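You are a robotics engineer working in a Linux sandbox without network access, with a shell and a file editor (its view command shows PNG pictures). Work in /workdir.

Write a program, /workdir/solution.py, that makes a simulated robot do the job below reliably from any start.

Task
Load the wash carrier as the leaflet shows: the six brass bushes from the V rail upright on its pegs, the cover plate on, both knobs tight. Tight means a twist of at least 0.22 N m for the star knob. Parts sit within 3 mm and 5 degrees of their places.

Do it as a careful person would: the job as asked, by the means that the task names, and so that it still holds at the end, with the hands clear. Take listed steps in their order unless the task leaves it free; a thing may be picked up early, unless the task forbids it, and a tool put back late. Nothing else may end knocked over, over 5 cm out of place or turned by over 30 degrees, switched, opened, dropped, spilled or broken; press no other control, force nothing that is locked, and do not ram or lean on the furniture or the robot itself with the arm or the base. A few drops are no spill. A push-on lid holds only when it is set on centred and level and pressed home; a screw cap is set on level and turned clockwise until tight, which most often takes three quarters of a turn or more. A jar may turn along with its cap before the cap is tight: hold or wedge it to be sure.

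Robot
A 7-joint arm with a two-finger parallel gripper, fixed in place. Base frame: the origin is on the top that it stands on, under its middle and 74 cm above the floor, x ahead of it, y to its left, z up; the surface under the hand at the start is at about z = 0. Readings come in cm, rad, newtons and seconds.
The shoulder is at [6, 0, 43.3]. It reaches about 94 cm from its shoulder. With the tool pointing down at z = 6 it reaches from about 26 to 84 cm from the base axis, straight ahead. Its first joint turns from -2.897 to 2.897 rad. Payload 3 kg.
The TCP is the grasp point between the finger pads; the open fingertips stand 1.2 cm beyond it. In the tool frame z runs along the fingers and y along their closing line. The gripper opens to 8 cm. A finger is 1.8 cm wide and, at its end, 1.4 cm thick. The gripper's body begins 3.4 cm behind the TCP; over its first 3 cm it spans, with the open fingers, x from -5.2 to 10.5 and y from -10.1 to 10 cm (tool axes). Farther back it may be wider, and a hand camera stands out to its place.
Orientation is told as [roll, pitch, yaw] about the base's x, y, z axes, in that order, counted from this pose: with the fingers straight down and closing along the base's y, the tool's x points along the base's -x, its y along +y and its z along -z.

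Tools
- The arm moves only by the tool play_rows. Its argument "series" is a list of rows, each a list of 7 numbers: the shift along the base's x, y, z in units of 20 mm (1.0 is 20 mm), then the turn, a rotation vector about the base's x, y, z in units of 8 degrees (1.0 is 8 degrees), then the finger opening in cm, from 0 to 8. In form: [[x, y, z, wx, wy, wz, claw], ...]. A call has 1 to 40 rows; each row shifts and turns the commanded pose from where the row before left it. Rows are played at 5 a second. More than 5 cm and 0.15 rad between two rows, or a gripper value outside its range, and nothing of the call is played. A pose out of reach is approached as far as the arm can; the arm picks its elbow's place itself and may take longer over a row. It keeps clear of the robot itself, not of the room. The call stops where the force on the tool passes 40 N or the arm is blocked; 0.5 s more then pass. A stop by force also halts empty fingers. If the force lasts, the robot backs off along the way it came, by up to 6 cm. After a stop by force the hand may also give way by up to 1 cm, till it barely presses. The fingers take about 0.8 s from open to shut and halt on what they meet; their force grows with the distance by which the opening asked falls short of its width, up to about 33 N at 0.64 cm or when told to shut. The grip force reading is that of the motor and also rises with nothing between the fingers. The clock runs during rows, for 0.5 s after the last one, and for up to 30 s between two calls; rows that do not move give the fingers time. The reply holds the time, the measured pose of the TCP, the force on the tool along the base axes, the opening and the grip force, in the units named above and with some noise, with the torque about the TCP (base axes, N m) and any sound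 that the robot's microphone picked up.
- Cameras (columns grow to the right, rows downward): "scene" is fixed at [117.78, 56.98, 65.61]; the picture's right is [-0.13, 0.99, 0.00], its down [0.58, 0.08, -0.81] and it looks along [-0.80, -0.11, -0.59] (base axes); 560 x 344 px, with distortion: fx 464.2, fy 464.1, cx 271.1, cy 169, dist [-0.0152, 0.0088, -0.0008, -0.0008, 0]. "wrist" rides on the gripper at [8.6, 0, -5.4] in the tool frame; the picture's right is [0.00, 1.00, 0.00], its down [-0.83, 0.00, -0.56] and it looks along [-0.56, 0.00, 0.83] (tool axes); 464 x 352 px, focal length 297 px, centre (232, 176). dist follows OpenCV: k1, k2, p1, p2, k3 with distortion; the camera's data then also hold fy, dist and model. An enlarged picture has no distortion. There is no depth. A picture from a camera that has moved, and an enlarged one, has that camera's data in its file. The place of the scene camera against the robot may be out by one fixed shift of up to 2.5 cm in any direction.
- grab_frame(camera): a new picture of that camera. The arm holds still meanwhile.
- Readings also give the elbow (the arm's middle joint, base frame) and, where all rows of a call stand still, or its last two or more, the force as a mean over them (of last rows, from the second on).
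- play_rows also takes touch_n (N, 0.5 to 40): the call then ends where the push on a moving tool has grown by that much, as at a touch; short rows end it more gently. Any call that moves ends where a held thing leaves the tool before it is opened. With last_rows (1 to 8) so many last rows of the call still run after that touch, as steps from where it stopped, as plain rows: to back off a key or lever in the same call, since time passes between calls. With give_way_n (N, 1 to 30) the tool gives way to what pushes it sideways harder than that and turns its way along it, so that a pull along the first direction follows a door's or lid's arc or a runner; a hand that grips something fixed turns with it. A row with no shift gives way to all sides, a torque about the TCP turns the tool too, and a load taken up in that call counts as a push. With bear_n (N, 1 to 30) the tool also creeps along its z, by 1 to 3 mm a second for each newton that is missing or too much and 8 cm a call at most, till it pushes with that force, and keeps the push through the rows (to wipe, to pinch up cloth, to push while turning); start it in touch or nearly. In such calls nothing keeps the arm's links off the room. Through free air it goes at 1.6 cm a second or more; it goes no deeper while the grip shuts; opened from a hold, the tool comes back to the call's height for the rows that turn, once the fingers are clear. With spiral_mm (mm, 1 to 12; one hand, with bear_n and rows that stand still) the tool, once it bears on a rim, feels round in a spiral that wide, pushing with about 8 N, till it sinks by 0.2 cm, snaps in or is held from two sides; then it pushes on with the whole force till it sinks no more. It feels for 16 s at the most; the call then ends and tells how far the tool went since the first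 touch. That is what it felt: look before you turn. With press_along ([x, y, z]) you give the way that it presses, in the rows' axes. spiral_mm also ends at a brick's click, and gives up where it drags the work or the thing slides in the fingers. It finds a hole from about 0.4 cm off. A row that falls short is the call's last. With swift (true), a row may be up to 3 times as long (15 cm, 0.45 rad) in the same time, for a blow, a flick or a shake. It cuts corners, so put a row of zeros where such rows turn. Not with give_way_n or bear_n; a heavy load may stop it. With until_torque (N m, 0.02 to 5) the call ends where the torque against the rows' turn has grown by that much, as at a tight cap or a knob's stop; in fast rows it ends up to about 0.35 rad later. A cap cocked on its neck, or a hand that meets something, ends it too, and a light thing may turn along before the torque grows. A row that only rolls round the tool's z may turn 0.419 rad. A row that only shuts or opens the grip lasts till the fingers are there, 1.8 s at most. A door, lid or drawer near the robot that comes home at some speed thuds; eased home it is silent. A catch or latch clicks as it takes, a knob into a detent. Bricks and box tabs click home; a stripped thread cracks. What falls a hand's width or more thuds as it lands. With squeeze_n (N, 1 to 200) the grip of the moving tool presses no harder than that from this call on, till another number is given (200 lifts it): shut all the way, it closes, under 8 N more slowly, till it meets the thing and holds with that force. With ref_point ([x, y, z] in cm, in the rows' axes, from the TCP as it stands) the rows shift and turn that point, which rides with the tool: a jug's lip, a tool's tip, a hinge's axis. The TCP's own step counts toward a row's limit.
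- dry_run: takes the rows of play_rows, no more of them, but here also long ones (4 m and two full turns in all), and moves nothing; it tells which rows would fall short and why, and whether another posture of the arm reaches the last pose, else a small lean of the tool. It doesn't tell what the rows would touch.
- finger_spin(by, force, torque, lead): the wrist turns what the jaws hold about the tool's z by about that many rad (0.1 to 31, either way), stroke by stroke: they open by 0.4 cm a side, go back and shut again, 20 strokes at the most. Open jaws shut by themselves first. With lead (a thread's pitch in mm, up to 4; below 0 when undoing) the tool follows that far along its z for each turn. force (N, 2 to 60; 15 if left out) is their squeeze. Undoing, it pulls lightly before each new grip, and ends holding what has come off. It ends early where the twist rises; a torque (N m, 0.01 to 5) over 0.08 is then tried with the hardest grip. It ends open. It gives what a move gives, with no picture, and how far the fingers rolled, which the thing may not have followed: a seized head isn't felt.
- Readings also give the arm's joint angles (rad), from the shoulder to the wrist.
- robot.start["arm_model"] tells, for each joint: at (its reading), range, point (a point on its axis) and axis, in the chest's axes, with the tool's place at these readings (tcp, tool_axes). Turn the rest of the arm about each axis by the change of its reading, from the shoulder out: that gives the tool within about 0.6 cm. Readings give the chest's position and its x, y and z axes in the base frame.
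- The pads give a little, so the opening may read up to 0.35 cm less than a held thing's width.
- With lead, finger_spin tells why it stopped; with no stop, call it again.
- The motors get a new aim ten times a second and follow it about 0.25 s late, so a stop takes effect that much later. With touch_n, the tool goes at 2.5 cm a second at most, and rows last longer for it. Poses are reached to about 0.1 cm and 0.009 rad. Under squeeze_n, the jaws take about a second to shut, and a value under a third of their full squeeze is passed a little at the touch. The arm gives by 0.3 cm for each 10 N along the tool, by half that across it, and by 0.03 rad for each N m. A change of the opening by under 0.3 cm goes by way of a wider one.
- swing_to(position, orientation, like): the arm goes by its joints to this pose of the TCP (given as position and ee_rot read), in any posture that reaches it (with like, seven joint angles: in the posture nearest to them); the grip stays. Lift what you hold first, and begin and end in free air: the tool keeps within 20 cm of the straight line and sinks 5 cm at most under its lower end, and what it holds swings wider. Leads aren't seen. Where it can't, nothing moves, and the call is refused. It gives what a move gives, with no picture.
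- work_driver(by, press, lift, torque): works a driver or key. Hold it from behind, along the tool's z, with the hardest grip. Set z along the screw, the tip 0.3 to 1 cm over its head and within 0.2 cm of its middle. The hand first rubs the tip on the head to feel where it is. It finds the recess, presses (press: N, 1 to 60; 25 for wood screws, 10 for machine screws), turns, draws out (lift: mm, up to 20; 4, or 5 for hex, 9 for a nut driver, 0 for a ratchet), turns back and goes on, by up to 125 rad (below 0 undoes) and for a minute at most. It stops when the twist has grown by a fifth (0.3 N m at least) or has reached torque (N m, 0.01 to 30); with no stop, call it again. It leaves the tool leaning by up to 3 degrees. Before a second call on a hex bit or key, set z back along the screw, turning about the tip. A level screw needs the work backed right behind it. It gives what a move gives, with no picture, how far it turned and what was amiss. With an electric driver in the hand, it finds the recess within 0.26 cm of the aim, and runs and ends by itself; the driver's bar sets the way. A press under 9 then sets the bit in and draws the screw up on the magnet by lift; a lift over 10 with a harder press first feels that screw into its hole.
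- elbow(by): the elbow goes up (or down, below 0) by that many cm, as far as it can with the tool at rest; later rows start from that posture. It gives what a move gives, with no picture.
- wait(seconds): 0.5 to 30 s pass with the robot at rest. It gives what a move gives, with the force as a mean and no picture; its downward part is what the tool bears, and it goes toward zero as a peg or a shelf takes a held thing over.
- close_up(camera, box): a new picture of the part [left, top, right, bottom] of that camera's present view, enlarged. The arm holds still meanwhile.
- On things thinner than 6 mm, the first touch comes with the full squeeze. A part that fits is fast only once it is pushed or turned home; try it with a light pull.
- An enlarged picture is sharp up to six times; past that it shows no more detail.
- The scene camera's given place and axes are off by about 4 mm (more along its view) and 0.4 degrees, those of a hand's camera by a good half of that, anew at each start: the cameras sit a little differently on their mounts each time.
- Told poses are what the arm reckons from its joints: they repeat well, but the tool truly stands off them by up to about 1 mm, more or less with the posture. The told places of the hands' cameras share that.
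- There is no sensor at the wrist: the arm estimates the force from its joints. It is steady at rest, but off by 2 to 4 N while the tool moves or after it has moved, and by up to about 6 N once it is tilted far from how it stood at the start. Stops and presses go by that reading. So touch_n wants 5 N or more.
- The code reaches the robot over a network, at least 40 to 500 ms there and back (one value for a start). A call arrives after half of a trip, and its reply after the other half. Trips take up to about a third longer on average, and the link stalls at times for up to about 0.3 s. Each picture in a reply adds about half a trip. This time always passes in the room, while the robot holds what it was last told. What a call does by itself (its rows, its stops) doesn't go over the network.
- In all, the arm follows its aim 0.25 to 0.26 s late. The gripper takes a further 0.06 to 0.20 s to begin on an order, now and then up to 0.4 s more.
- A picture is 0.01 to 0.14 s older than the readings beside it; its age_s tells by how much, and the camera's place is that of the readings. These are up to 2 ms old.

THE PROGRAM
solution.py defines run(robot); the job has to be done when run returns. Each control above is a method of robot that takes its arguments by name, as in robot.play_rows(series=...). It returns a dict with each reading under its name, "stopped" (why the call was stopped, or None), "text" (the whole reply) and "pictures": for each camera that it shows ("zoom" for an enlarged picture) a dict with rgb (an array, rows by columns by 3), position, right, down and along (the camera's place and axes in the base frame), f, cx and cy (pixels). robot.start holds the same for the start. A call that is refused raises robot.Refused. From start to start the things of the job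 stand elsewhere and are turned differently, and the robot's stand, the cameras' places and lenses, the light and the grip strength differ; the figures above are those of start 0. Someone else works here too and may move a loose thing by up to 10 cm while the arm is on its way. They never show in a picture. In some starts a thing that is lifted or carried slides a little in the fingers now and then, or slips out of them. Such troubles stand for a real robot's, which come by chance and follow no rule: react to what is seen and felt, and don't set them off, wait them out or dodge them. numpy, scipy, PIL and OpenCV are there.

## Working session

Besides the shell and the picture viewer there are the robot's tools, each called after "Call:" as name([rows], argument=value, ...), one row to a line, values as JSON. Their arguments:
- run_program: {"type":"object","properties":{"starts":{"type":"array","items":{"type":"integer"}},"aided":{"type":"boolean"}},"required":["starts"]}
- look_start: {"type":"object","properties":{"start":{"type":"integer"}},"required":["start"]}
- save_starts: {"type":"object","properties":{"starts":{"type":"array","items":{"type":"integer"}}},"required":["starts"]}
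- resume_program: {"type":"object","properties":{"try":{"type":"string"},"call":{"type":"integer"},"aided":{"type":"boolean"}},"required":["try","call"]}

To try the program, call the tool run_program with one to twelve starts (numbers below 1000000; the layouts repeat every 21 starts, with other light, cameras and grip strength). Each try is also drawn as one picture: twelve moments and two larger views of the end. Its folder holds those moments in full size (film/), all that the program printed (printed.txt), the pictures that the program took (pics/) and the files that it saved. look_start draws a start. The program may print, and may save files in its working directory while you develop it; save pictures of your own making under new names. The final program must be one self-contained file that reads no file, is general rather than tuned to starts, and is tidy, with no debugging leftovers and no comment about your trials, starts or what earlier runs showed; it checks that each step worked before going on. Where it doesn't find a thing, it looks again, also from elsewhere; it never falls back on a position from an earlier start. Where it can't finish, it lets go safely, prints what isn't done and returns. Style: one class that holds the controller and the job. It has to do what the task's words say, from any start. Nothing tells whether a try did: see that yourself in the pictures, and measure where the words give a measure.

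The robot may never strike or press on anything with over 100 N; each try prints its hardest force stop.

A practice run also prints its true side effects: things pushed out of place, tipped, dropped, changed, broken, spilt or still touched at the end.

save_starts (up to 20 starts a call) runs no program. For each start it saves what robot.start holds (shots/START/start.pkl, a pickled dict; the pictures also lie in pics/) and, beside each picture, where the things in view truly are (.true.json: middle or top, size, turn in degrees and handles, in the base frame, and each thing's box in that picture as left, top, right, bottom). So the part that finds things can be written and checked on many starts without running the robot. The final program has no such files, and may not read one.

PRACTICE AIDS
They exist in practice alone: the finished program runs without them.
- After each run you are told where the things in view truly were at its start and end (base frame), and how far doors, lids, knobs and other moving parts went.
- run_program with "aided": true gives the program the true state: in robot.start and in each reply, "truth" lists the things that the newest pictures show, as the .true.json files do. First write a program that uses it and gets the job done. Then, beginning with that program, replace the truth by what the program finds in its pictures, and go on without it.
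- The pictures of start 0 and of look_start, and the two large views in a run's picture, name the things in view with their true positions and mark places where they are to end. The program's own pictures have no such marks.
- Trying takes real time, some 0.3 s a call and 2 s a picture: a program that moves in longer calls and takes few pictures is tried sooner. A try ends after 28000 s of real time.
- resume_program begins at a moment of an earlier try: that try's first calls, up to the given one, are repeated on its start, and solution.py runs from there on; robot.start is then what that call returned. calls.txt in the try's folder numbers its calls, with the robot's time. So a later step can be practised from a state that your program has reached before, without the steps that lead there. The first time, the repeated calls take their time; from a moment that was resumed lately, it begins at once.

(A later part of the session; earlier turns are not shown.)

Call:
run_program(starts=[21,24,26,28,30,32,38,40,22,25,27,29], aided=true)

```text
start 21: the program ran to its end; ended at 624 s after 320 calls; force stops 1, the hardest at 40 N; side effects: none; picture: runs/026_start21/film.png
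truly, at the start (base frame, cm): wash carrier middle [42.3, 37.1, 5.2], turned 31.0 degrees; brass bush middle [9.9, 31.1, 5.9], turned 135.0 degrees; brass bush middle [15.3, 36.5, 5.9], turned 135.0 degrees; brass bush middle [20.6, 41.9, 5.9], turned 135.0 degrees; brass bush middle [26.0, 47.2, 5.9], turned 135.0 degrees; brass bush middle [31.4, 52.6, 5.9], turned 135.0 degrees; brass bush middle [36.8, 58.0, 5.9], turned 135.0 degrees; blue cover plate middle [55.2, 67.1, 2.2], turned 129.0 degrees; star knob middle [27.8, 18.0, 1.1], turned 103.0 degrees; star knob middle [21.0, 23.1, 1.1], turned 85.0 degrees; leaflet middle [6.6, 54.9, 13.3], turned 45.0 degrees
truly, at the end (base frame, cm): wash carrier middle [42.2, 37.1, 5.2], turned 31.0 degrees; brass bush middle [51.8, 37.9, 4.8], turned -105.0 degrees; brass bush middle [44.4, 33.5, 4.8], turned 166.0 degrees; brass bush middle [37.0, 29.0, 4.8], turned 165.0 degrees; brass bush middle [47.3, 45.3, 4.8], turned -150.0 degrees; brass bush middle [39.9, 40.8, 4.8], turned -149.0 degrees; brass bush middle [32.6, 36.4, 4.8], turned -149.0 degrees; blue cover plate middle [42.2, 37.1, 10.3], turned -149.0 degrees; star knob middle [30.4, 30.0, 10.6], turned 106.0 degrees; star knob middle [21.0, 23.1, 1.1], turned 85.0 degrees; leaflet middle [6.6, 54.9, 13.3], turned 45.0 degrees
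Setback: the next knob is out of reach.
Setback: the next knob is out of reach.
Setback: the next knob is out of reach.
Setback: the next knob is out of reach.
Setback: the next knob is out of reach.
Not done: 0 bushes to load, 1 knobs to put on, the knobs to tighten.

start 24: the program ran to its end; ended at 1051 s after 409 calls; force stops 0; side effects: none; picture: runs/026_start24/film.png
truly, at the start (base frame, cm): wash carrier middle [47.0, -12.0, 5.2], turned 2.0 degrees; brass bush middle [29.0, 5.0, 5.9], turned 90.0 degrees; brass bush middle [36.6, 5.0, 5.9], turned 90.0 degrees; brass bush middle [44.2, 5.0, 5.9], turned 90.0 degrees; brass bush middle [51.8, 5.0, 5.9], turned 90.0 degrees; brass bush middle [59.4, 5.0, 5.9], turned 90.0 degrees; brass bush middle [67.0, 5.0, 5.9], turned 90.0 degrees; blue cover plate middle [87.9, -15.8, 2.2], turned -178.0 degrees; star knob middle [21.7, -15.2, 1.1], turned 77.0 degrees; star knob middle [22.6, -9.2, 1.1], turned -5.0 degrees
truly, at the end (base frame, cm): wash carrier middle [46.9, -12.0, 5.2], turned 2.0 degrees; brass bush middle [55.8, -16.0, 4.8], turned 47.0 degrees; brass bush middle [47.1, -16.3, 4.8], turned 47.0 degrees; brass bush middle [38.5, -16.6, 4.8], turned 97.0 degrees; brass bush middle [55.3, -7.5, 4.8], turned 137.0 degrees; brass bush middle [46.8, -7.7, 4.8], turned 47.0 degrees; brass bush middle [38.3, -8.0, 4.8], turned 93.0 degrees; blue cover plate middle [47.0, -12.0, 10.3], turned 2.0 degrees; star knob middle [60.7, -11.5, 9.8], turned 21.0 degrees; star knob middle [33.2, -12.5, 9.8], turned 33.0 degrees; leaflet middle [48.7, 27.4, 13.3], turned -6.0 degrees
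Done: the bushes stand on their pegs, the cover is on and both knobs are tight.

start 26: the program ran to its end; ended at 1019 s after 373 calls; force stops 0; side effects: none; picture: runs/026_start26/film.png
truly, at the start (base frame, cm): wash carrier middle [33.9, -39.7, 5.2], turned 136.0 degrees; brass bush middle [31.1, -9.9, 5.9], turned 45.0 degrees; brass bush middle [36.5, -15.3, 5.9], turned 45.0 degrees; brass bush middle [41.9, -20.6, 5.9], turned 45.0 degrees; brass bush middle [47.2, -26.0, 5.9], turned 45.0 degrees; brass bush middle [52.6, -31.4, 5.9], turned 45.0 degrees; brass bush middle [58.0, -36.8, 5.9], turned 45.0 degrees; blue cover plate middle [59.6, -63.7, 2.2], turned 123.0 degrees; star knob middle [24.6, -2.1, 1.1], turned 13.0 degrees; star knob middle [15.4, -16.5, 1.1], turned 79.0 degrees; leaflet middle [58.8, -7.1, 13.3], turned -47.0 degrees; work gloves middle [32.0, 23.2, 1.3], turned -37.0 degrees
truly, at the end (base frame, cm): wash carrier middle [33.9, -39.7, 5.2], turned 136.0 degrees; brass bush middle [37.2, -48.8, 4.8], turned 2.0 degrees; brass bush middle [30.9, -42.8, 4.8], turned 2.0 degrees; brass bush middle [24.8, -36.8, 4.8], turned 47.0 degrees; brass bush middle [43.0, -42.6, 4.8], turned 92.0 degrees; brass bush middle [36.8, -36.7, 4.8], turned 92.0 degrees; brass bush middle [30.7, -30.7, 4.8], turned 47.0 degrees; blue cover plate middle [33.9, -39.8, 10.3], turned -44.0 degrees; star knob middle [43.9, -49.3, 9.8], turned 94.0 degrees; star knob middle [23.9, -30.2, 9.8], turned 76.0 degrees
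Done: the bushes stand on their pegs, the cover is on and both knobs are tight.

start 28: the program ran to its end; ended at 1240 s after 467 calls; force stops 0; side effects: none; picture: runs/026_start28/film.png
truly, at the start (base frame, cm): wash carrier middle [48.1, -3.4, 5.2], turned 1.0 degrees; brass bush middle [29.0, 15.0, 5.9], turned 90.0 degrees; brass bush middle [36.6, 15.0, 5.9], turned 90.0 degrees; brass bush middle [44.2, 15.0, 5.9], turned 90.0 degrees; brass bush middle [51.8, 15.0, 5.9], turned 90.0 degrees; brass bush middle [59.4, 15.0, 5.9], turned 90.0 degrees; brass bush middle [67.0, 15.0, 5.9], turned 90.0 degrees; blue cover plate middle [91.2, 5.4, 2.2], turned -128.0 degrees; star knob middle [25.8, 5.1, 1.1], turned 165.0 degrees; star knob middle [27.5, -6.4, 1.1], turned 154.0 degrees; leaflet middle [49.7, 35.7, 13.3], turned -11.0 degrees
truly, at the end (base frame, cm): wash carrier middle [48.0, -3.4, 5.2], turned 1.0 degrees; brass bush middle [56.8, -7.6, 4.8], turned 46.0 degrees; brass bush middle [48.0, -7.7, 4.8], turned 46.0 degrees; brass bush middle [39.5, -7.8, 4.8], turned 91.0 degrees; brass bush middle [56.7, 1.0, 4.8], turned -44.0 degrees; brass bush middle [48.0, 0.8, 4.8], turned -134.0 degrees; brass bush middle [39.4, 0.7, 4.8], turned -89.0 degrees; blue cover plate middle [48.0, -3.4, 10.3], turned 1.0 degrees; star knob middle [34.2, -3.7, 9.8], turned 99.0 degrees; star knob middle [61.8, -3.2, 9.8], turned 92.0 degrees
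Setback: the hand did not come upright.
Setback: the knob could not be gripped.
Setback: the knob could not be gripped.
Done: the bushes stand on their pegs, the cover is on and both knobs are tight.

start 30: the program ran to its end; ended at 982 s after 363 calls; force stops 0; side effects: none; picture: runs/026_start30/film.png
truly, at the start (base frame, cm): wash carrier middle [27.3, -41.2, 5.2], turned -43.0 degrees; brass bush middle [27.6, -13.4, 5.9], turned 45.0 degrees; brass bush middle [33.0, -18.8, 5.9], turned 45.0 degrees; brass bush middle [38.3, -24.2, 5.9], turned 45.0 degrees; brass bush middle [43.7, -29.6, 5.9], turned 45.0 degrees; brass bush middle [49.1, -34.9, 5.9], turned 45.0 degrees; brass bush middle [54.4, -40.3, 5.9], turned 45.0 degrees; blue cover plate middle [54.9, -67.8, 2.2], turned 138.0 degrees; star knob middle [9.0, -28.9, 1.1], turned -171.0 degrees; star knob middle [30.8, -2.1, 1.1], turned -98.0 degrees; leaflet middle [55.7, -18.9, 13.3], turned -45.0 degrees
truly, at the end (base frame, cm): wash carrier middle [27.4, -41.1, 5.2], turned -43.0 degrees; brass bush middle [30.8, -50.2, 4.8], turned 2.0 degrees; brass bush middle [24.5, -44.4, 4.8], turned 2.0 degrees; brass bush middle [18.2, -38.4, 4.8], turned 43.0 degrees; brass bush middle [36.6, -43.9, 4.8], turned 86.0 degrees; brass bush middle [30.4, -38.0, 4.8], turned 2.0 degrees; brass bush middle [24.1, -32.1, 4.8], turned 2.0 degrees; blue cover plate middle [27.4, -41.3, 10.3], turned 137.0 degrees; star knob middle [17.2, -31.7, 9.8], turned -155.0 degrees; star knob middle [37.5, -50.5, 9.8], turned 179.0 degrees
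Done: the bushes stand on their pegs, the cover is on and both knobs are tight.

start 32: the program ran to its end; ended at 1068 s after 421 calls; force stops 0; side effects: none; picture: runs/026_start32/film.png
truly, at the start (base frame, cm): wash carrier middle [29.3, -40.0, 5.2], turned -45.0 degrees; brass bush middle [27.6, -13.4, 5.9], turned 45.0 degrees; brass bush middle [33.0, -18.8, 5.9], turned 45.0 degrees; brass bush middle [38.3, -24.2, 5.9], turned 45.0 degrees; brass bush middle [43.7, -29.6, 5.9], turned 45.0 degrees; brass bush middle [49.1, -34.9, 5.9], turned 45.0 degrees; brass bush middle [54.4, -40.3, 5.9], turned 45.0 degrees; blue cover plate middle [65.2, -59.8, 2.2], turned -120.0 degrees; star knob middle [16.1, -18.9, 1.1], turned 20.0 degrees; star knob middle [10.3, -28.2, 1.1], turned -95.0 degrees; leaflet middle [58.6, -7.7, 13.3], turned -44.0 degrees; work gloves middle [28.5, 19.7, 1.3], turned -37.0 degrees
truly, at the end (base frame, cm): wash carrier middle [29.3, -40.0, 5.2], turned -45.0 degrees; brass bush middle [32.3, -49.1, 4.8], turned 179.0 degrees; brass bush middle [26.2, -43.1, 4.8], turned 179.0 degrees; brass bush middle [20.2, -36.9, 4.8], turned -136.0 degrees; brass bush middle [38.4, -43.2, 4.8], turned -91.0 degrees; brass bush middle [32.3, -37.0, 4.8], turned -91.0 degrees; brass bush middle [26.3, -30.9, 4.8], turned -135.0 degrees; blue cover plate middle [29.2, -39.9, 10.3], turned -45.0 degrees; star knob middle [19.6, -30.2, 9.8], turned -8.0 degrees; star knob middle [39.0, -49.8, 9.8], turned -143.0 degrees
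Done: the bushes stand on their pegs, the cover is on and both knobs are tight.

start 38: the program ran to its end; ended at 1102 s after 393 calls; force stops 0; side effects: none; picture: runs/026_start38/film.png
truly, at the start (base frame, cm): wash carrier middle [33.9, -40.0, 5.2], turned -39.0 degrees; brass bush middle [31.1, -9.9, 5.9], turned 45.0 degrees; brass bush middle [36.5, -15.3, 5.9], turned 45.0 degrees; brass bush middle [41.9, -20.6, 5.9], turned 45.0 degrees; brass bush middle [47.2, -26.0, 5.9], turned 45.0 degrees; brass bush middle [52.6, -31.4, 5.9], turned 45.0 degrees; brass bush middle [58.0, -36.8, 5.9], turned 45.0 degrees; blue cover plate middle [68.6, -55.1, 2.2], turned -171.0 degrees; star knob middle [28.9, 0.4, 1.1], turned -155.0 degrees; star knob middle [20.6, -19.1, 1.1], turned -60.0 degrees; leaflet middle [61.2, -7.5, 13.3], turned -42.0 degrees; work gloves middle [32.0, 23.2, 1.3], turned -37.0 degrees
truly, at the end (base frame, cm): wash carrier middle [33.9, -40.0, 5.2], turned -39.0 degrees; brass bush middle [38.0, -48.8, 4.8], turned 7.0 degrees; brass bush middle [31.1, -43.4, 4.8], turned 6.0 degrees; brass bush middle [24.5, -37.9, 4.8], turned 51.0 degrees; brass bush middle [43.3, -42.0, 4.8], turned 96.0 degrees; brass bush middle [36.6, -36.7, 4.8], turned 7.0 degrees; brass bush middle [29.9, -31.3, 4.8], turned 6.0 degrees; blue cover plate middle [33.8, -40.0, 10.3], turned -39.0 degrees; star knob middle [23.1, -31.4, 9.8], turned 132.0 degrees; star knob middle [44.6, -48.6, 9.8], turned -148.0 degrees; leaflet middle [61.2, -7.5, 13.3], turned -42.0 degrees
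Done: the bushes stand on their pegs, the cover is on and both knobs are tight.

start 40: the program ran to its end; ended at 634 s after 335 calls; force stops 0; side effects: none; picture: runs/026_start40/film.png
truly, at the start (base frame, cm): wash carrier middle [44.9, -1.8, 5.2], turned -163.0 degrees; brass bush middle [29.0, 15.0, 5.9], turned 90.0 degrees; brass bush middle [36.6, 15.0, 5.9], turned 90.0 degrees; brass bush middle [44.2, 15.0, 5.9], turned 90.0 degrees; brass bush middle [51.8, 15.0, 5.9], turned 90.0 degrees; brass bush middle [59.4, 15.0, 5.9], turned 90.0 degrees; brass bush middle [67.0, 15.0, 5.9], turned 90.0 degrees; blue cover plate middle [89.9, 2.2, 2.2], turned 156.0 degrees; star knob middle [41.8, 21.1, 1.1], turned -162.0 degrees; star knob middle [16.4, 10.0, 1.1], turned 16.0 degrees
truly, at the end (base frame, cm): wash carrier middle [44.9, -1.8, 5.2], turned -163.0 degrees; brass bush middle [54.4, -3.3, 4.8], turned -118.0 degrees; brass bush middle [46.2, -5.8, 4.8], turned -118.0 degrees; brass bush middle [38.0, -8.5, 4.8], turned -73.0 degrees; brass bush middle [51.8, 5.0, 4.8], turned -163.0 degrees; brass bush middle [43.7, 2.3, 4.8], turned -118.0 degrees; brass bush middle [35.4, -0.2, 4.8], turned -72.0 degrees; blue cover plate middle [44.9, -1.7, 10.3], turned 17.0 degrees; star knob middle [47.7, 22.1, 1.8], turned -39.0 degrees; star knob middle [31.7, -5.9, 10.6], turned 1.0 degrees; safety goggles middle [96.0, 40.5, 3.7], turned -15.0 degrees; nail brush middle [79.0, 43.5, 1.7], turned 70.0 degrees; leaflet middle [51.4, 37.9, 13.3], turned -10.0 degrees; parts bin middle [120.5, 39.5, 6.3], turned 0.0 degrees
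Setback: the knob slipped out of the fingers.
Setback: the fingers did not shut properly on the knob.
Setback: what looked like a knob is none, or has been moved.
Setback: what looked like a knob is none, or has been moved.
Setback: what looked like a knob is none, or has been moved.
Setback: what looked like a knob is none, or has been moved.
Not done: 0 bushes to load, 1 knobs to put on, the knobs to tighten.

start 22: the program ran to its end; ended at 571 s after 322 calls; force stops 0; side effects: none; picture: runs/026_start22/film.png
truly, at the start (base frame, cm): wash carrier middle [23.4, -43.7, 5.2], turned -48.0 degrees; brass bush middle [24.0, -17.0, 5.9], turned 45.0 degrees; brass bush middle [29.4, -22.3, 5.9], turned 45.0 degrees; brass bush middle [34.8, -27.7, 5.9], turned 45.0 degrees; brass bush middle [40.2, -33.1, 5.9], turned 45.0 degrees; brass bush middle [45.5, -38.5, 5.9], turned 45.0 degrees; brass bush middle [50.9, -43.8, 5.9], turned 45.0 degrees; blue cover plate middle [49.0, -66.7, 2.2], turned -53.0 degrees; star knob middle [27.2, -11.6, 1.1], turned 55.0 degrees; star knob middle [9.6, -21.7, 1.1], turned -121.0 degrees; leaflet middle [53.0, -15.6, 13.3], turned -39.0 degrees
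truly, at the end (base frame, cm): wash carrier middle [23.3, -43.7, 5.2], turned -48.0 degrees; brass bush middle [26.0, -53.0, 4.8], turned -3.0 degrees; brass bush middle [20.2, -46.6, 4.8], turned -3.0 degrees; brass bush middle [14.4, -40.2, 4.8], turned 42.0 degrees; brass bush middle [32.3, -47.3, 4.8], turned 87.0 degrees; brass bush middle [26.5, -40.9, 4.8], turned -3.0 degrees; brass bush middle [20.8, -34.5, 4.8], turned 42.0 degrees; blue cover plate middle [23.3, -43.7, 10.3], turned -48.0 degrees; star knob middle [14.1, -33.5, 10.6], turned -123.0 degrees; star knob middle [12.6, -12.8, 1.1], turned -133.0 degrees; leaflet middle [53.0, -15.6, 13.3], turned -39.0 degrees; work gloves middle [25.0, 16.2, 1.3], turned -37.0 degrees
Setback: the knob could not be gripped.
Setback: the next knob is out of reach.
Setback: the next knob is out of reach.
Setback: the next knob is out of reach.
Setback: the next knob is out of reach.
Setback: the next knob is out of reach.
Not done: 0 bushes to load, 1 knobs to put on, the knobs to tighten.

start 25: the program ran to its end; ended at 402 s after 229 calls; force stops 0; side effects: none; picture: runs/026_start25/film.png
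truly, at the start (base frame, cm): wash carrier middle [25.8, -42.7, 5.2], turned -32.0 degrees; brass bush middle [24.0, -17.0, 5.9], turned 45.0 degrees; brass bush middle [29.4, -22.3, 5.9], turned 45.0 degrees; brass bush middle [34.8, -27.7, 5.9], turned 45.0 degrees; brass bush middle [40.2, -33.1, 5.9], turned 45.0 degrees; brass bush middle [45.5, -38.5, 5.9], turned 45.0 degrees; brass bush middle [50.9, -43.8, 5.9], turned 45.0 degrees; blue cover plate middle [55.5, -68.0, 2.2], turned -136.0 degrees; star knob middle [2.8, -23.9, 1.1], turned -74.0 degrees; star knob middle [9.5, -28.6, 1.1], turned 127.0 degrees; leaflet middle [51.7, -11.4, 13.3], turned -47.0 degrees
truly, at the end (base frame, cm): wash carrier middle [25.8, -42.7, 5.2], turned -32.0 degrees; brass bush middle [30.9, -50.9, 4.8], turned 13.0 degrees; brass bush middle [23.5, -46.5, 4.8], turned -167.0 degrees; brass bush middle [16.2, -41.8, 4.8], turned 102.0 degrees; brass bush middle [35.4, -43.8, 4.8], turned 148.0 degrees; brass bush middle [28.1, -39.2, 4.8], turned -167.0 degrees; brass bush middle [20.8, -34.6, 4.8], turned -168.0 degrees; blue cover plate middle [55.5, -68.0, 2.2], turned -136.0 degrees; star knob middle [2.8, -23.9, 1.1], turned -74.0 degrees; star knob middle [9.5, -28.6, 1.1], turned 127.0 degrees
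Setback: there is no room to slide the cover nearer.
Setback: there is no room to slide the cover nearer.
Setback: there is no room to slide the cover nearer.
Setback: there is no room to slide the cover nearer.
Setback: there is no room to slide the cover nearer.
Not done: 0 bushes to load, the cover to put on, 2 knobs to put on, the knobs to tighten.

start 27: the program ran to its end; ended at 1075 s after 403 calls; force stops 0; side effects: none; picture: runs/026_start27/film.png
truly, at the start (base frame, cm): wash carrier middle [55.1, -12.3, 5.2], turned -16.0 degrees; brass bush middle [29.0, 5.0, 5.9], turned 90.0 degrees; brass bush middle [36.6, 5.0, 5.9], turned 90.0 degrees; brass bush middle [44.2, 5.0, 5.9], turned 90.0 degrees; brass bush middle [51.8, 5.0, 5.9], turned 90.0 degrees; brass bush middle [59.4, 5.0, 5.9], turned 90.0 degrees; brass bush middle [67.0, 5.0, 5.9], turned 90.0 degrees; blue cover plate middle [90.0, -7.6, 2.2], turned 1.0 degrees; star knob middle [32.7, -13.6, 1.1], turned -165.0 degrees; star knob middle [29.6, 14.9, 1.1], turned 111.0 degrees
truly, at the end (base frame, cm): wash carrier middle [55.1, -12.3, 5.2], turned -16.0 degrees; brass bush middle [62.2, -18.8, 4.8], turned 29.0 degrees; brass bush middle [53.9, -16.4, 4.8], turned 119.0 degrees; brass bush middle [45.7, -14.0, 4.8], turned 74.0 degrees; brass bush middle [64.5, -10.6, 4.8], turned 119.0 degrees; brass bush middle [56.3, -8.2, 4.8], turned 119.0 degrees; brass bush middle [48.1, -5.7, 4.8], turned 74.0 degrees; blue cover plate middle [55.2, -12.2, 10.3], turned 164.0 degrees; star knob middle [41.8, -8.5, 9.8], turned -166.0 degrees; star knob middle [68.3, -16.2, 9.8], turned 11.0 degrees
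Setback: the cover is not where it was.
Done: the bushes stand on their pegs, the cover is on and both knobs are tight.

start 29: the program ran to its end; ended at 64 s after 45 calls; force stops 3, the hardest at 40 N; side effects: none; picture: runs/026_start29/film.png
truly, at the start (base frame, cm): wash carrier middle [21.2, -49.1, 5.2], turned -50.0 degrees; brass bush middle [20.5, -20.5, 5.9], turned 45.0 degrees; brass bush middle [25.9, -25.9, 5.9], turned 45.0 degrees; brass bush middle [31.3, -31.3, 5.9], turned 45.0 degrees; brass bush middle [36.6, -36.6, 5.9], turned 45.0 degrees; brass bush middle [42.0, -42.0, 5.9], turned 45.0 degrees; brass bush middle [47.4, -47.4, 5.9], turned 45.0 degrees; blue cover plate middle [45.1, -73.8, 2.2], turned -49.0 degrees; star knob middle [5.2, -32.9, 1.1], turned 40.0 degrees; star knob middle [-2.5, -23.1, 1.1], turned 162.0 degrees; leaflet middle [47.9, -21.9, 13.3], turned -45.0 degrees
truly, at the end (base frame, cm): wash carrier middle [21.2, -49.1, 5.2], turned -50.0 degrees; brass bush middle [20.5, -20.5, 5.9], turned 45.0 degrees; brass bush middle [25.9, -25.9, 5.9], turned 45.0 degrees; brass bush middle [31.3, -31.3, 5.9], turned 45.0 degrees; brass bush middle [36.6, -36.6, 5.9], turned 45.0 degrees; brass bush middle [42.0, -42.0, 5.9], turned 45.0 degrees; brass bush middle [47.4, -47.4, 5.9], turned 45.0 degrees; blue cover plate middle [45.1, -73.8, 2.2], turned -49.0 degrees; star knob middle [5.2, -32.9, 1.1], turned 40.0 degrees; star knob middle [-2.5, -23.1, 1.1], turned 162.0 degrees
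Setback: a swing was stopped (the force on the tool passed its limit at 40 N (the readings are from after the stop); the commanded pose is now the measured one).
Setback: a swing was stopped (the force on the tool passed its limit at 40 N (the readings are from after the stop); the commanded pose is now the measured one).
Setback: a swing was stopped (the arm was blocked; the commanded pose is now the measured one).
Setback: a swing was stopped (the force on the tool passed its limit at 40 N (the readings are from after the stop); the commanded pose is now the measured one).
Setback: a swing was stopped (the arm was blocked; the commanded pose is now the measured one).
Not done: 6 bushes to load, the cover to put on, 2 knobs to put on, the knobs to tighten.
```

```bash
cd /workdir; cut -c1-260 runs/026_start29/log.txt | head -50; echo; grep -n -B6 -A8 "passed its limit" runs/026_start21/log.txt | cut -c1-240
```

```text
== 0 survey ()
1 3s play_ survey<method {'touch_n': 20} p [46.85, -12.47, 42.02] r [0. 0. 0.] f [0.7, 0.9, -0.2] gap 7.99 0.1 
    plans find_rail 3 3 0.0s cost 1.8 room 11.6 [-0.14 -0.92 -0.11  2.58 -0.07  1.62  0.1 ]
2 5s swing find_rail<survey  p [29.92, -7.31, 52.0] r [ -0.23   7.91 -17.07] f [-1.2, 0.4, 0.0] gap 7.99 0.0 
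    plans find_rail 3 3 0.0s cost 0.3 room 11.6 [-1.2  -0.91 -0.    2.58  0.    1.61 -0.  ]
4 8s swing find_rail<survey  p [44.19, -35.31, 43.05] r [  0.29  -2.41 -45.78] f [-0.3, 0.6, 1.1] gap 7.99 0.0 
5 11s swing find_rail<survey  p [15.09, -23.27, 51.96] r [  0.     7.79 -68.3 ] f [0.9, 1.7, 0.0] gap 7.99 0.2 
    plans find_rail 3 3 0.0s cost 0.4 room 11.6 [ 0.36 -0.92  0.17  2.57  0.11  1.62 -0.15]
7 14s swing find_rail<survey  p [55.75, -15.2, 42.96] r [ -0.17  -2.12 -13.12] f [0.6, 0.5, -0.6] gap 7.99 0.1 
8 15s swing find_rail<survey  p [54.19, -10.02, 44.96] r [-0.11 -1.78 -7.79] f [-1.5, 0.9, 0.5] gap 7.99 0.1 the force on the tool passed its limit at 40 N (the readings are from after the stop); the commanded pose is now the measured one
    SETBACK a swing was stopped (the force on the tool passed its limit at 40 N (the readings are from after the stop); the commanded pose is now the measured one)
== 8 let_go ()
9 16s play_ grip<release  p [54.23, -10.08, 44.91] r [-0.17 -1.72 -7.91] f [-1.2, 1.4, -0.3] gap 7.99 0.1 
10 17s play_ let_go<method {'touch_n': 20} p [54.23, -10.08, 44.91] r [-0.17 -1.72 -7.91] f [-1.0, 1.4, -0.6] gap 7.99 0.1 
== 10 survey ()
11 18s play_ survey<method {'touch_n': 20} p [54.23, -10.08, 44.91] r [-0.06 -1.72 -7.91] f [-0.8, 1.1, -0.6] gap 7.99 0.2 
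    plans find_rail 3 3 0.0s cost 0.6 room 11.6 [-0.05 -0.92 -0.11  2.58 -0.07  1.62  0.1 ]
12 21s swing find_rail<survey  p [30.47, -5.07, 52.01] r [  0.     8.02 -11.8 ] f [1.2, 0.6, -0.2] gap 7.99 0.1 
    plans find_rail 3 3 0.0s cost 0.3 room 11.6 [-1.27 -0.92  0.11  2.58  0.07  1.62 -0.1 ]
14 23s swing find_rail<survey  p [36.02, -23.17, 65.17] r [  0.29   7.73 -37.64] f [-1.8, 2.4, 0.1] gap 7.99 0.1 
15 25s swing find_rail<survey  p [17.21, -22.33, 52.0] r [  0.11   8.08 -63.43] f [0.2, 0.7, 0.2] gap 7.99 0.0 
    plans find_rail 3 3 0.0s cost 0.4 room 11.6 [ 0.45 -0.92  0.17  2.57  0.11  1.62 -0.15]
17 28s swing find_rail<survey  p [43.21, -7.76, 65.04] r [ -0.11   8.31 -11.8 ] f [-1.3, 1.0, -0.1] gap 7.99 0.1 
18 30s swing find_rail<survey  p [33.78, 10.42, 57.73] r [ 0.46  7.56 20.57] f [0.6, 1.2, 0.1] gap 7.99 0.0 the force on the tool passed its limit at 40 N (the readings are from after the stop); the commanded pose is now the measured one
    SETBACK a swing was stopped (the force on the tool passed its limit at 40 N (the readings are from after the stop); the commanded pose is now the measured one)
== 18 let_go ()
19 31s play_ grip<release  p [33.77, 10.41, 57.74] r [ 0.46  7.56 20.57] f [1.8, -1.7, 0.3] gap 7.99 0.0 
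20 32s play_ let_go<method {'touch_n': 20} p [33.77, 10.41, 57.74] r [ 0.46  7.56 20.57] f [1.8, -1.9, 0.2] gap 7.99 0.1 
== 20 survey ()
21 34s play_ survey<method {'touch_n': 20} p [33.77, 10.41, 57.74] r [ 0.46  7.56 20.57] f [1.7, -1.9, 0.3] gap 7.99 0.0 
    plans find_rail 3 3 0.0s cost 0.1 room 11.6 [ 0.2  -0.92  0.11  2.58  0.07  1.62 -0.1 ]
22 35s swing find_rail<survey  p [29.37, 8.78, 52.05] r [ 0.11  7.73 20.4 ] f [-0.4, 0.8, 1.1] gap 7.99 0.1 
    plans find_rail 3 1 0.0s cost 3.2 room 16.3 [-0.42 -0.7  -0.09  2.46 -0.05  1.53  0.06]
24 37s swing find_rail<survey  p [39.69, -3.23, 58.35] r [ 0.4   7.62 -4.98] f [-0.8, 1.1, 0.5] gap 7.99 0.1 
25 39s swing find_rail<survey  p [32.52, -16.0, 51.98] r [  0.17   7.91 -31.05] f [-0.8, 1.5, -0.2] gap 7.99 0.1 
    plans find_rail 3 3 0.0s cost 0.4 room 11.6 [ 0.82 -0.96  0.29  2.57  0.2   1.65 -0.28]
27 42s swing find_rail<survey  p [28.35, 13.38, 52.59] r [ 0.92  7.51 33.8 ] f [0.8, 1.2, -0.5] gap 7.99 0.2 the arm was blocked; the commanded pose is now the measured one
    SETBACK a swing was stopped (the arm was blocked; the commanded pose is now the measured one)
== 27 let_go ()
28 44s play_ grip<release  p [28.36, 13.39, 52.58] r [ 0.92  7.62 33.8 ] f [0.7, 1.5, -0.6] gap 7.99 0.1 
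29 45s play_ let_go<method {'touch_n': 20} p [28.36, 13.39, 52.58] r [ 0.92  7.62 33.8 ] f [0.6, 1.5, -0.7] gap 7.99 0.1 
== 29 survey ()
30 46s play_ survey<method {'touch_n': 20} p [28.36, 13.39, 52.58] r [ 0.92  7.62 33.8 ] f [0.9, 1.6, -0.7] gap 7.99 0.2 
    plans find_rail 3 3 0.0s cost 0.0 room 11.6 [ 0.38 -0.92  0.11  2.58  0.07  1.62 -0.1 ]
31 47s swing find_rail<survey  p [27.49, 12.82, 51.97] r [ 0.11  8.08 30.83] f [-0.5, 0.2, 2.1] gap 7.99 0.0 
    plans find_rail 3 2 0.0s cost 2.2 room 16.3 [-0.24 -0.7  -0.09  2.46 -0.05  1.53  0.06]
33 49s swing find_rail<survey  p [35.02, -10.96, 51.99] r [  0.17   8.31 -20.91] f [-0.3, -0.2, 0.2] gap 7.99 0.1 
    plans find_rail 3 3 0.0s cost 0.4 room 11.6 [ 1.   -0.96  0.3   2.57  0.2   1.65 -0.28]
35 52s swing find_rail<survey  p [31.98, 10.37, 52.74] r [ 0.29  7.62 23.09] f [0.7, 0.5, 0.8] gap 7.99 0.0 the force on the tool passed its limit at 40 N (the readings are from after the stop); the commanded pose is now the measured one
    SETBACK a swing was stopped (the force on the tool passed its limit at 40 N (the readings are from after the stop); the commanded pose is now the measured one)

372-== 253 start_knob (0,)
373-    plans start_knob 16 16 0.2s cost 0.9 room 2.2 [ 0.36  0.23  0.43  2.73 -0.43  0.22  0.66]
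374-254 496s swing start_knob<method  p [30.37, 30.06, 15.95] r [ 0.  0. 31.] f [0.7, 0.6, -1.2] gap 3.35 32.9 
375-    fit measure_held 0.85 [30.29 29.97 14.64] 45.75 by [-0.18 -0.15  0.14]
376-    held knob True moved [ 0.13 -0.03 -0.14] 0.0 at [30.29 29.97 14.64] 31.0 tilt 0.0 true [30.2, 29.9, 15.6] 106.0 1
377-257 498s play_ lower<start_knob  p [30.42, 30.05, 12.63] r [ 0.  0. 31.] f [1.2, 0.3, -1.8] gap 3.35 33.1 
378:258 500s play_ lower<start_knob {'touch_n': 13.0} p [30.54, 30.08, 10.85] r [ 0.11  0.   31.  ] f [2.2, 0.8, 0.1] gap 3.35 32.8 stopped in row 6: the force on the tool passed its limit at 40 N (the readings are from after the stop); the
379-259 501s play_ grip<release  p [30.54, 30.08, 10.85] r [ 0.11  0.   31.  ] f [1.8, 0.8, -1.1] gap 5.65 0.1 
380-260 503s play_ start_knob<method  p [30.55, 30.05, 15.85] r [ 0.11  0.   30.94] f [-0.2, 0.8, -0.8] gap 5.65 0.0 
381-    plans look_at_knob 16 14 0.4s cost 1.0 room 0.8 [ 1.65  0.25 -0.63  2.72  0.58  0.26  0.71]
382-261 506s swing look_at_knob<look_at_knob  p [30.4, 30.03, 16.38] r [  0.    -0.11 -14.21] f [0.6, 1.1, -1.8] gap 5.65 0.0 
383-    best look_at_knob 1.00
384-    fit look_at_knob 0.97 [30.45 30.04  9.52] -14.64 by [ 0.06 -0.05  0.  ]
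385-    knob on stud [-13.8   0. ] [30.45 30.04  9.52] gap 0.77 true [30.4, 30.0, 10.6] 106.0 0 cover true [42.2, 37.1, 10.3] -149.0 0
386-== 263 put_knob_on (1,)
```

View /workdir/runs/026_start29/film.png

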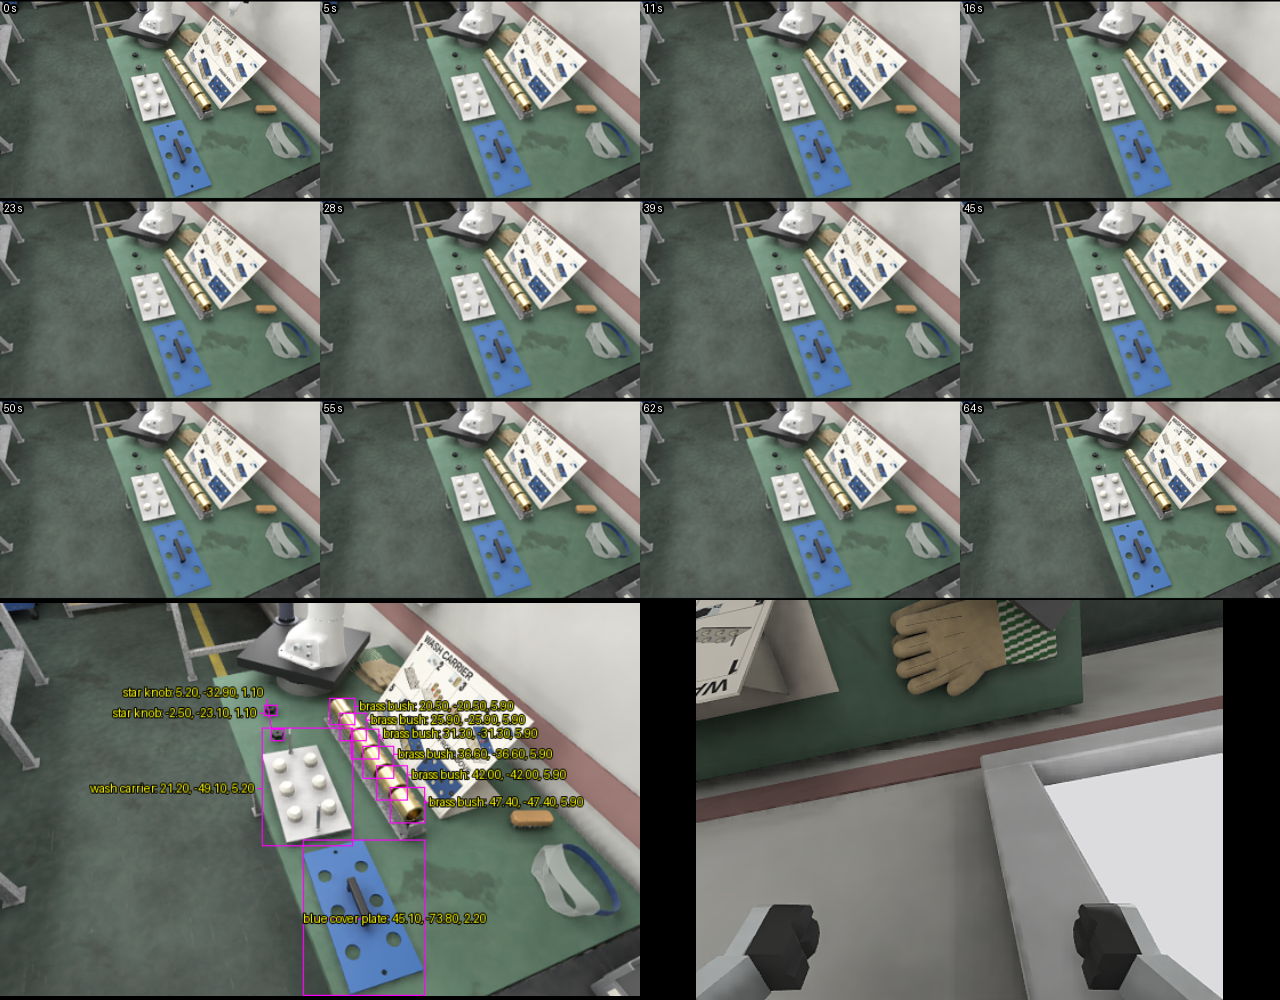

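```bash
cd /workdir && sh(){ awk "/$2/{f=1} /$3/{if(f&&n++)exit} f" runs/026_start$1/log.txt | grep -v "best \|fit " | cut -c1-$4; }; echo 21; sh 21 '== .* park_knobs' '== ' 150; sh 21 '== 263 put_knob' '== ' 150; echo 25; grep -n "fit_cover\|SETB" runs/026_start25/log.txt | head -8; echo 28; sh 28 '== .* park_knobs' 'load_bush' 200 | head -60
```

```text
21
== 26 park_knobs ()
    plans knob_plans 264 60 2.1s cost 1.7 room 1.4 [ 0.12  0.18  0.55  2.8  -0.43  0.47 -3.1 ]
    plans knob_plans 264 59 1.6s cost 2.2 room 1.6 [ 0.78  0.16 -0.36  2.87  1.29  0.57 -2.92]
    plans knob_plans 264 24 1.0s cost 2.5 room 1.4 [ 1.64  0.14 -0.67  2.89  0.99  0.4  -2.87]
    plans knob_plans 264 6 0.9s cost 4.0 room 0.7 [ 1.86  0.21 -0.75  2.82  0.35  0.46 -0.29]
== 263 put_knob_on (1,)
    plans look_from 32 27 0.2s cost 0.3 room 6.4 [ 1.    0.16 -0.06  2.63  0.11  0.82  0.06]
264 509s swing look_from<locate_knob  p [24.63, 26.56, 17.44] r [-0.11 27.27 45.03] f [0.1, 1.4, -1.3] gap 5.65 0.0 
    plans knob_plans 264 0 0.7s
    SETBACK the next knob is out of reach
25
20:    fit fit_cover 0.86 [ 55.69 -68.35   0.  ] 43.84 by [0.19 0.15 0.  ]
42:    fit fit_cover 0.97 [ 55.56 -68.07   0.  ] 43.85 by [ 0.06 -0.07  0.  ]
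269:    fit fit_cover 1.00 [ 55.56 -67.98   0.  ] 43.86 by [-0.    0.09  0.  ]
271:    SETBACK there is no room to slide the cover nearer
283:    fit fit_cover 0.87 [ 55.6  -68.08   0.  ] 43.84 by [ 0.1  -0.08  0.  ]
300:    fit fit_cover 1.00 [ 55.57 -68.     0.  ] 43.85 by [-0.03  0.08  0.  ]
302:    SETBACK there is no room to slide the cover nearer
314:    fit fit_cover 0.85 [ 55.56 -68.06   0.  ] 43.84 by [ 0.06 -0.06  0.  ]
28
== 21 park_knobs ()
    plans knob_plans 264 42 1.0s cost 4.8 room 0.7 [-0.03  0.13 -0.58  2.95  1.14  0.59 -3.04]
    plans knob_plans 264 4 0.7s cost 8.1 room 0.2 [ 0.01  0.04 -0.14  3.    2.13  0.19 -2.78]
    plans look_from 32 23 0.1s cost 0.9 room 5.7 [-0.22  0.06  0.02  2.79 -0.14  0.76 -0.08]
22 50s swing look_from<locate_knob  p [32.56, -6.52, 17.4] r [ 0.   27.27  0.  ] f [0.3, 1.4, -2.5] gap 7.99 0.1 
25 52s play_ grip<open_to  p [32.56, -6.51, 17.39] r [ 0.11 27.27  0.11] f [0.6, 0.7, -2.4] gap 5.59 0.0 
    plans knob_plans 264 42 0.9s cost 3.7 room 0.7 [-0.51  0.14 -0.15  2.92  0.99  0.59  0.12]
26 56s swing pick_knob<park_knobs  p [26.43, -12.38, 13.69] r [   0.     29.91 -101.01] f [0.9, 2.0, -0.1] gap 5.59 0.0 
28 60s play_ pick_knob<park_knobs {'touch_n': 20} p [27.31, -7.79, 5.87] r [   0.     29.91 -100.38] f [2.1, 1.7, -3.3] gap 5.59 0.1 
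30 63s play_ pick_knob<park_knobs {'touch_n': 13.0} p [27.54, -6.59, 1.8] r [   0.     29.91 -100.78] f [-1.7, 1.7, -1.4] gap 5.59 0.0 
31 65s play_ grip<take  p [27.57, -6.59, 1.78] r [   0.     29.91 -100.78] f [-1.3, 1.1, -1.9] gap 3.36 22.4 
32 68s play_ pick_knob<park_knobs  p [26.46, -12.31, 13.64] r [   0.23   30.31 -100.67] f [0.2, 1.1, -3.1] gap 3.36 22.1 
    plans stand 0 0 0.0s
    plans stand 384 48 7.9s cost 2.8 room 1.4 [-0.43  0.9   0.16  1.59  0.48  0.89  0.9 ]
33 79s swing stand<park_knobs  p [69.95, -12.54, 10.75] r [  0.    30.08 -90.13] f [1.0, 2.1, -1.0] gap 3.36 22.0 
    held knob True moved [ 0.17  0.05 -0.22] 0.0 at [ 70.   -12.44   9.24] -90.1 tilt 0.2 true [70.0, -12.4, 10.1] 165.0 0
37 82s play_ lower<set_down  p [70.0, -12.62, 4.06] r [  0.11  29.97 -90.13] f [-0.5, 2.6, -2.8] gap 3.36 22.1 
38 84s play_ lower<set_down {'touch_n': 13.0} p [70.05, -12.64, 1.79] r [ -0.11  29.68 -89.67] f [-4.8, 2.8, 8.8] gap 3.36 22.0 
39 85s play_ grip<release  p [70.05, -12.64, 1.78] r [ -0.29  29.56 -89.78] f [-1.0, 2.4, -2.3] gap 5.54 0.0 
40 87s play_ stand<park_knobs  p [69.89, -12.52, 1.59] r [  0.06   0.4  -90.01] f [-0.7, 0.2, -0.1] gap 5.54 0.1 
    SETBACK the hand did not come upright
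== 40 let_go ()
41 88s play_ grip<release  p [69.89, -12.48, 1.6] r [  0.06   0.4  -89.9 ] f [-0.1, 1.1, -0.3] gap 7.06 0.1 
42 93s play_ let_go<method {'touch_n': 20} p [69.91, -12.45, 11.6] r [  0.06   0.4  -89.9 ] f [-1.6, -0.9, 0.4] gap 7.06 0.0 
== 42 survey ()
43 98s play_ survey<method {'touch_n': 20} p [69.89, -12.48, 21.56] r [  0.06   0.4  -89.9 ] f [-1.4, 1.0, -1.5] gap 7.06 0.0 
    plans look_from 12 11 0.1s cost 0.7 room 15.7 [ 0.71 -0.57  0.01  2.45 -0.35  1.58 -0.8 ]
44 102s swing look_from<survey  p [34.06, 15.19, 49.17] r [-0.11 27.33 90.07] f [-0.4, 0.2, -2.5] gap 7.06 0.1 
    plans look_from 12 10 0.1s cost 0.6 room 25.0 [ 0.43  0.72 -0.15  0.89 -0.36  1.68 -1.28]
46 105s swing look_from<survey  p [76.14, 15.29, 49.18] r [ 0.11 27.62 90.3 ] f [-1.1, -1.2, -1.2] gap 7.06 0.0 
== 47 park_knobs ()
    plans knob_plans 264 31 1.3s cost 3.5 room 1.4 [ 0.09  0.13 -0.21  2.94  0.86  0.59  0.08]
    plans knob_plans 264 9 1.1s cost 6.4 room 0.3 [ 0.45  0.13  0.18  2.94 -0.87  0.59 -0.09]
    plans look_from 32 13 0.1s cost 1.1 room 7.2 [ 0.2   0.02 -0.03  2.86  0.11  0.74  0.06]
48 115s swing look_from<locate_knob  p [30.57, 4.98, 17.43] r [ 0.   27.33 -0.17] f [0.1, -0.4, -0.1] gap 7.06 0.0 
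51 117s play_ grip<open_to  p [30.57, 4.99, 17.41] r [ 0.   27.39 -0.11] f [0.5, -0.7, 1.3] gap 5.54 0.0 
    plans knob_plans 264 33 1.3s cost 3.3 room 1.2 [-0.09  0.1  -0.07  2.99  1.08  0.55  0.08]
52 120s swing pick_knob<park_knobs  p [27.34, -0.67, 13.72] r [  0.11  29.91 -75.46] f [0.7, 1.5, -1.1] gap 5.54 0.1 
54 125s play_ pick_knob<park_knobs {'touch_n': 20} p [26.19, 3.58, 5.86] r [  0.    29.91 -75.29] f [0.3, 3.5, -1.5] gap 5.54 0.0 
56 128s play_ pick_knob<park_knobs  p [27.33, -0.62, 13.64] r [ -0.29  30.19 -75.52] f [-0.2, 1.2, -3.5] gap 5.54 0.1 
    SETBACK the knob could not be gripped
== 56 let_go ()
57 129s play_ grip<release  p [27.33, -0.61, 13.62] r [ -0.29  30.19 -75.52] f [0.1, 0.8, -3.3] gap 7.06 0.0 
58 134s play_ let_go<method {'touch_n': 20} p [27.35, -0.69, 23.61] r [ -0.11  29.97 -75.52] f [-1.0, 0.7, -2.5] gap 7.06 0.0 
== 58 survey ()
59 139s play_ survey<method {'touch_n': 20} p [27.32, -0.65, 33.62] r [ -0.11  29.91 -75.52] f [-1.0, 1.8, -3.8] gap 7.06 0.1 
    plans look_from 12 11 0.1s cost 0.6 room 15.7 [ 0.38 -0.6   0.29  2.46 -0.23  1.53 -0.94]
60 142s swing look_from<survey  p [40.98, 9.63, 54.56] r [ 2.69 23.61 11.12] f [-1.2, 0.0, -3.0] gap 7.06 0.0 
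61 144s swing look_from<survey  p [34.09, 15.17, 49.19] r [-0.23 27.27 90.13] f [-0.6, 1.1, -1.1] gap 7.06 0.1 
    plans look_from 12 10 0.1s cost 0.6 room 25.0 [ 0.43  0.72 -0.15  0.89 -0.36  1.68 -1.28]
63 148s swing look_from<survey  p [76.1, 15.31, 49.2] r [ 0.   27.1  90.18] f [2.8, -0.1, 1.4] gap 7.06 0.1 
== 64 park_knobs ()
    plans knob_plans 264 31 0.8s cost 3.5 room 1.4 [ 0.08  0.13 -0.2   2.94  0.86  0.59  0.09]
    plans knob_plans 264 9 1.0s cost 6.4 room 0.3 [ 0.44  0.13  0.19  2.94 -0.87  0.59 -0.09]
    plans look_from 32 13 0.1s cost 1.1 room 7.2 [ 0.19  0.02 -0.02  2.86  0.11  0.74  0.06]
65 157s swing look_from<locate_knob  p [30.5, 5.0, 17.43] r [ 0.   27.27 -0.17] f [-0.1, 1.0, -1.1] gap 7.06 0.1 
68 159s play_ grip<open_to  p [30.51, 5.01, 17.41] r [ 0.   27.39 -0.11] f [0.5, 0.2, -0.8] gap 5.54 0.0 
    plans knob_plans 264 33 1.3s cost 3.3 room 1.2 [-0.09  0.1  -0.07  2.99  1.08  0.55  0.08]
69 162s swing pick_knob<park_knobs  p [27.35, -0.7, 13.7] r [ -0.11  30.14 -75.69] f [-0.9, 0.7, -1.2] gap 5.54 0.0 
71 167s play_ pick_knob<park_knobs {'touch_n': 20} p [26.15, 3.63, 5.79] r [  0.11  29.79 -75.11] f [1.3, 1.2, -0.6] gap 5.54 0.0 
```

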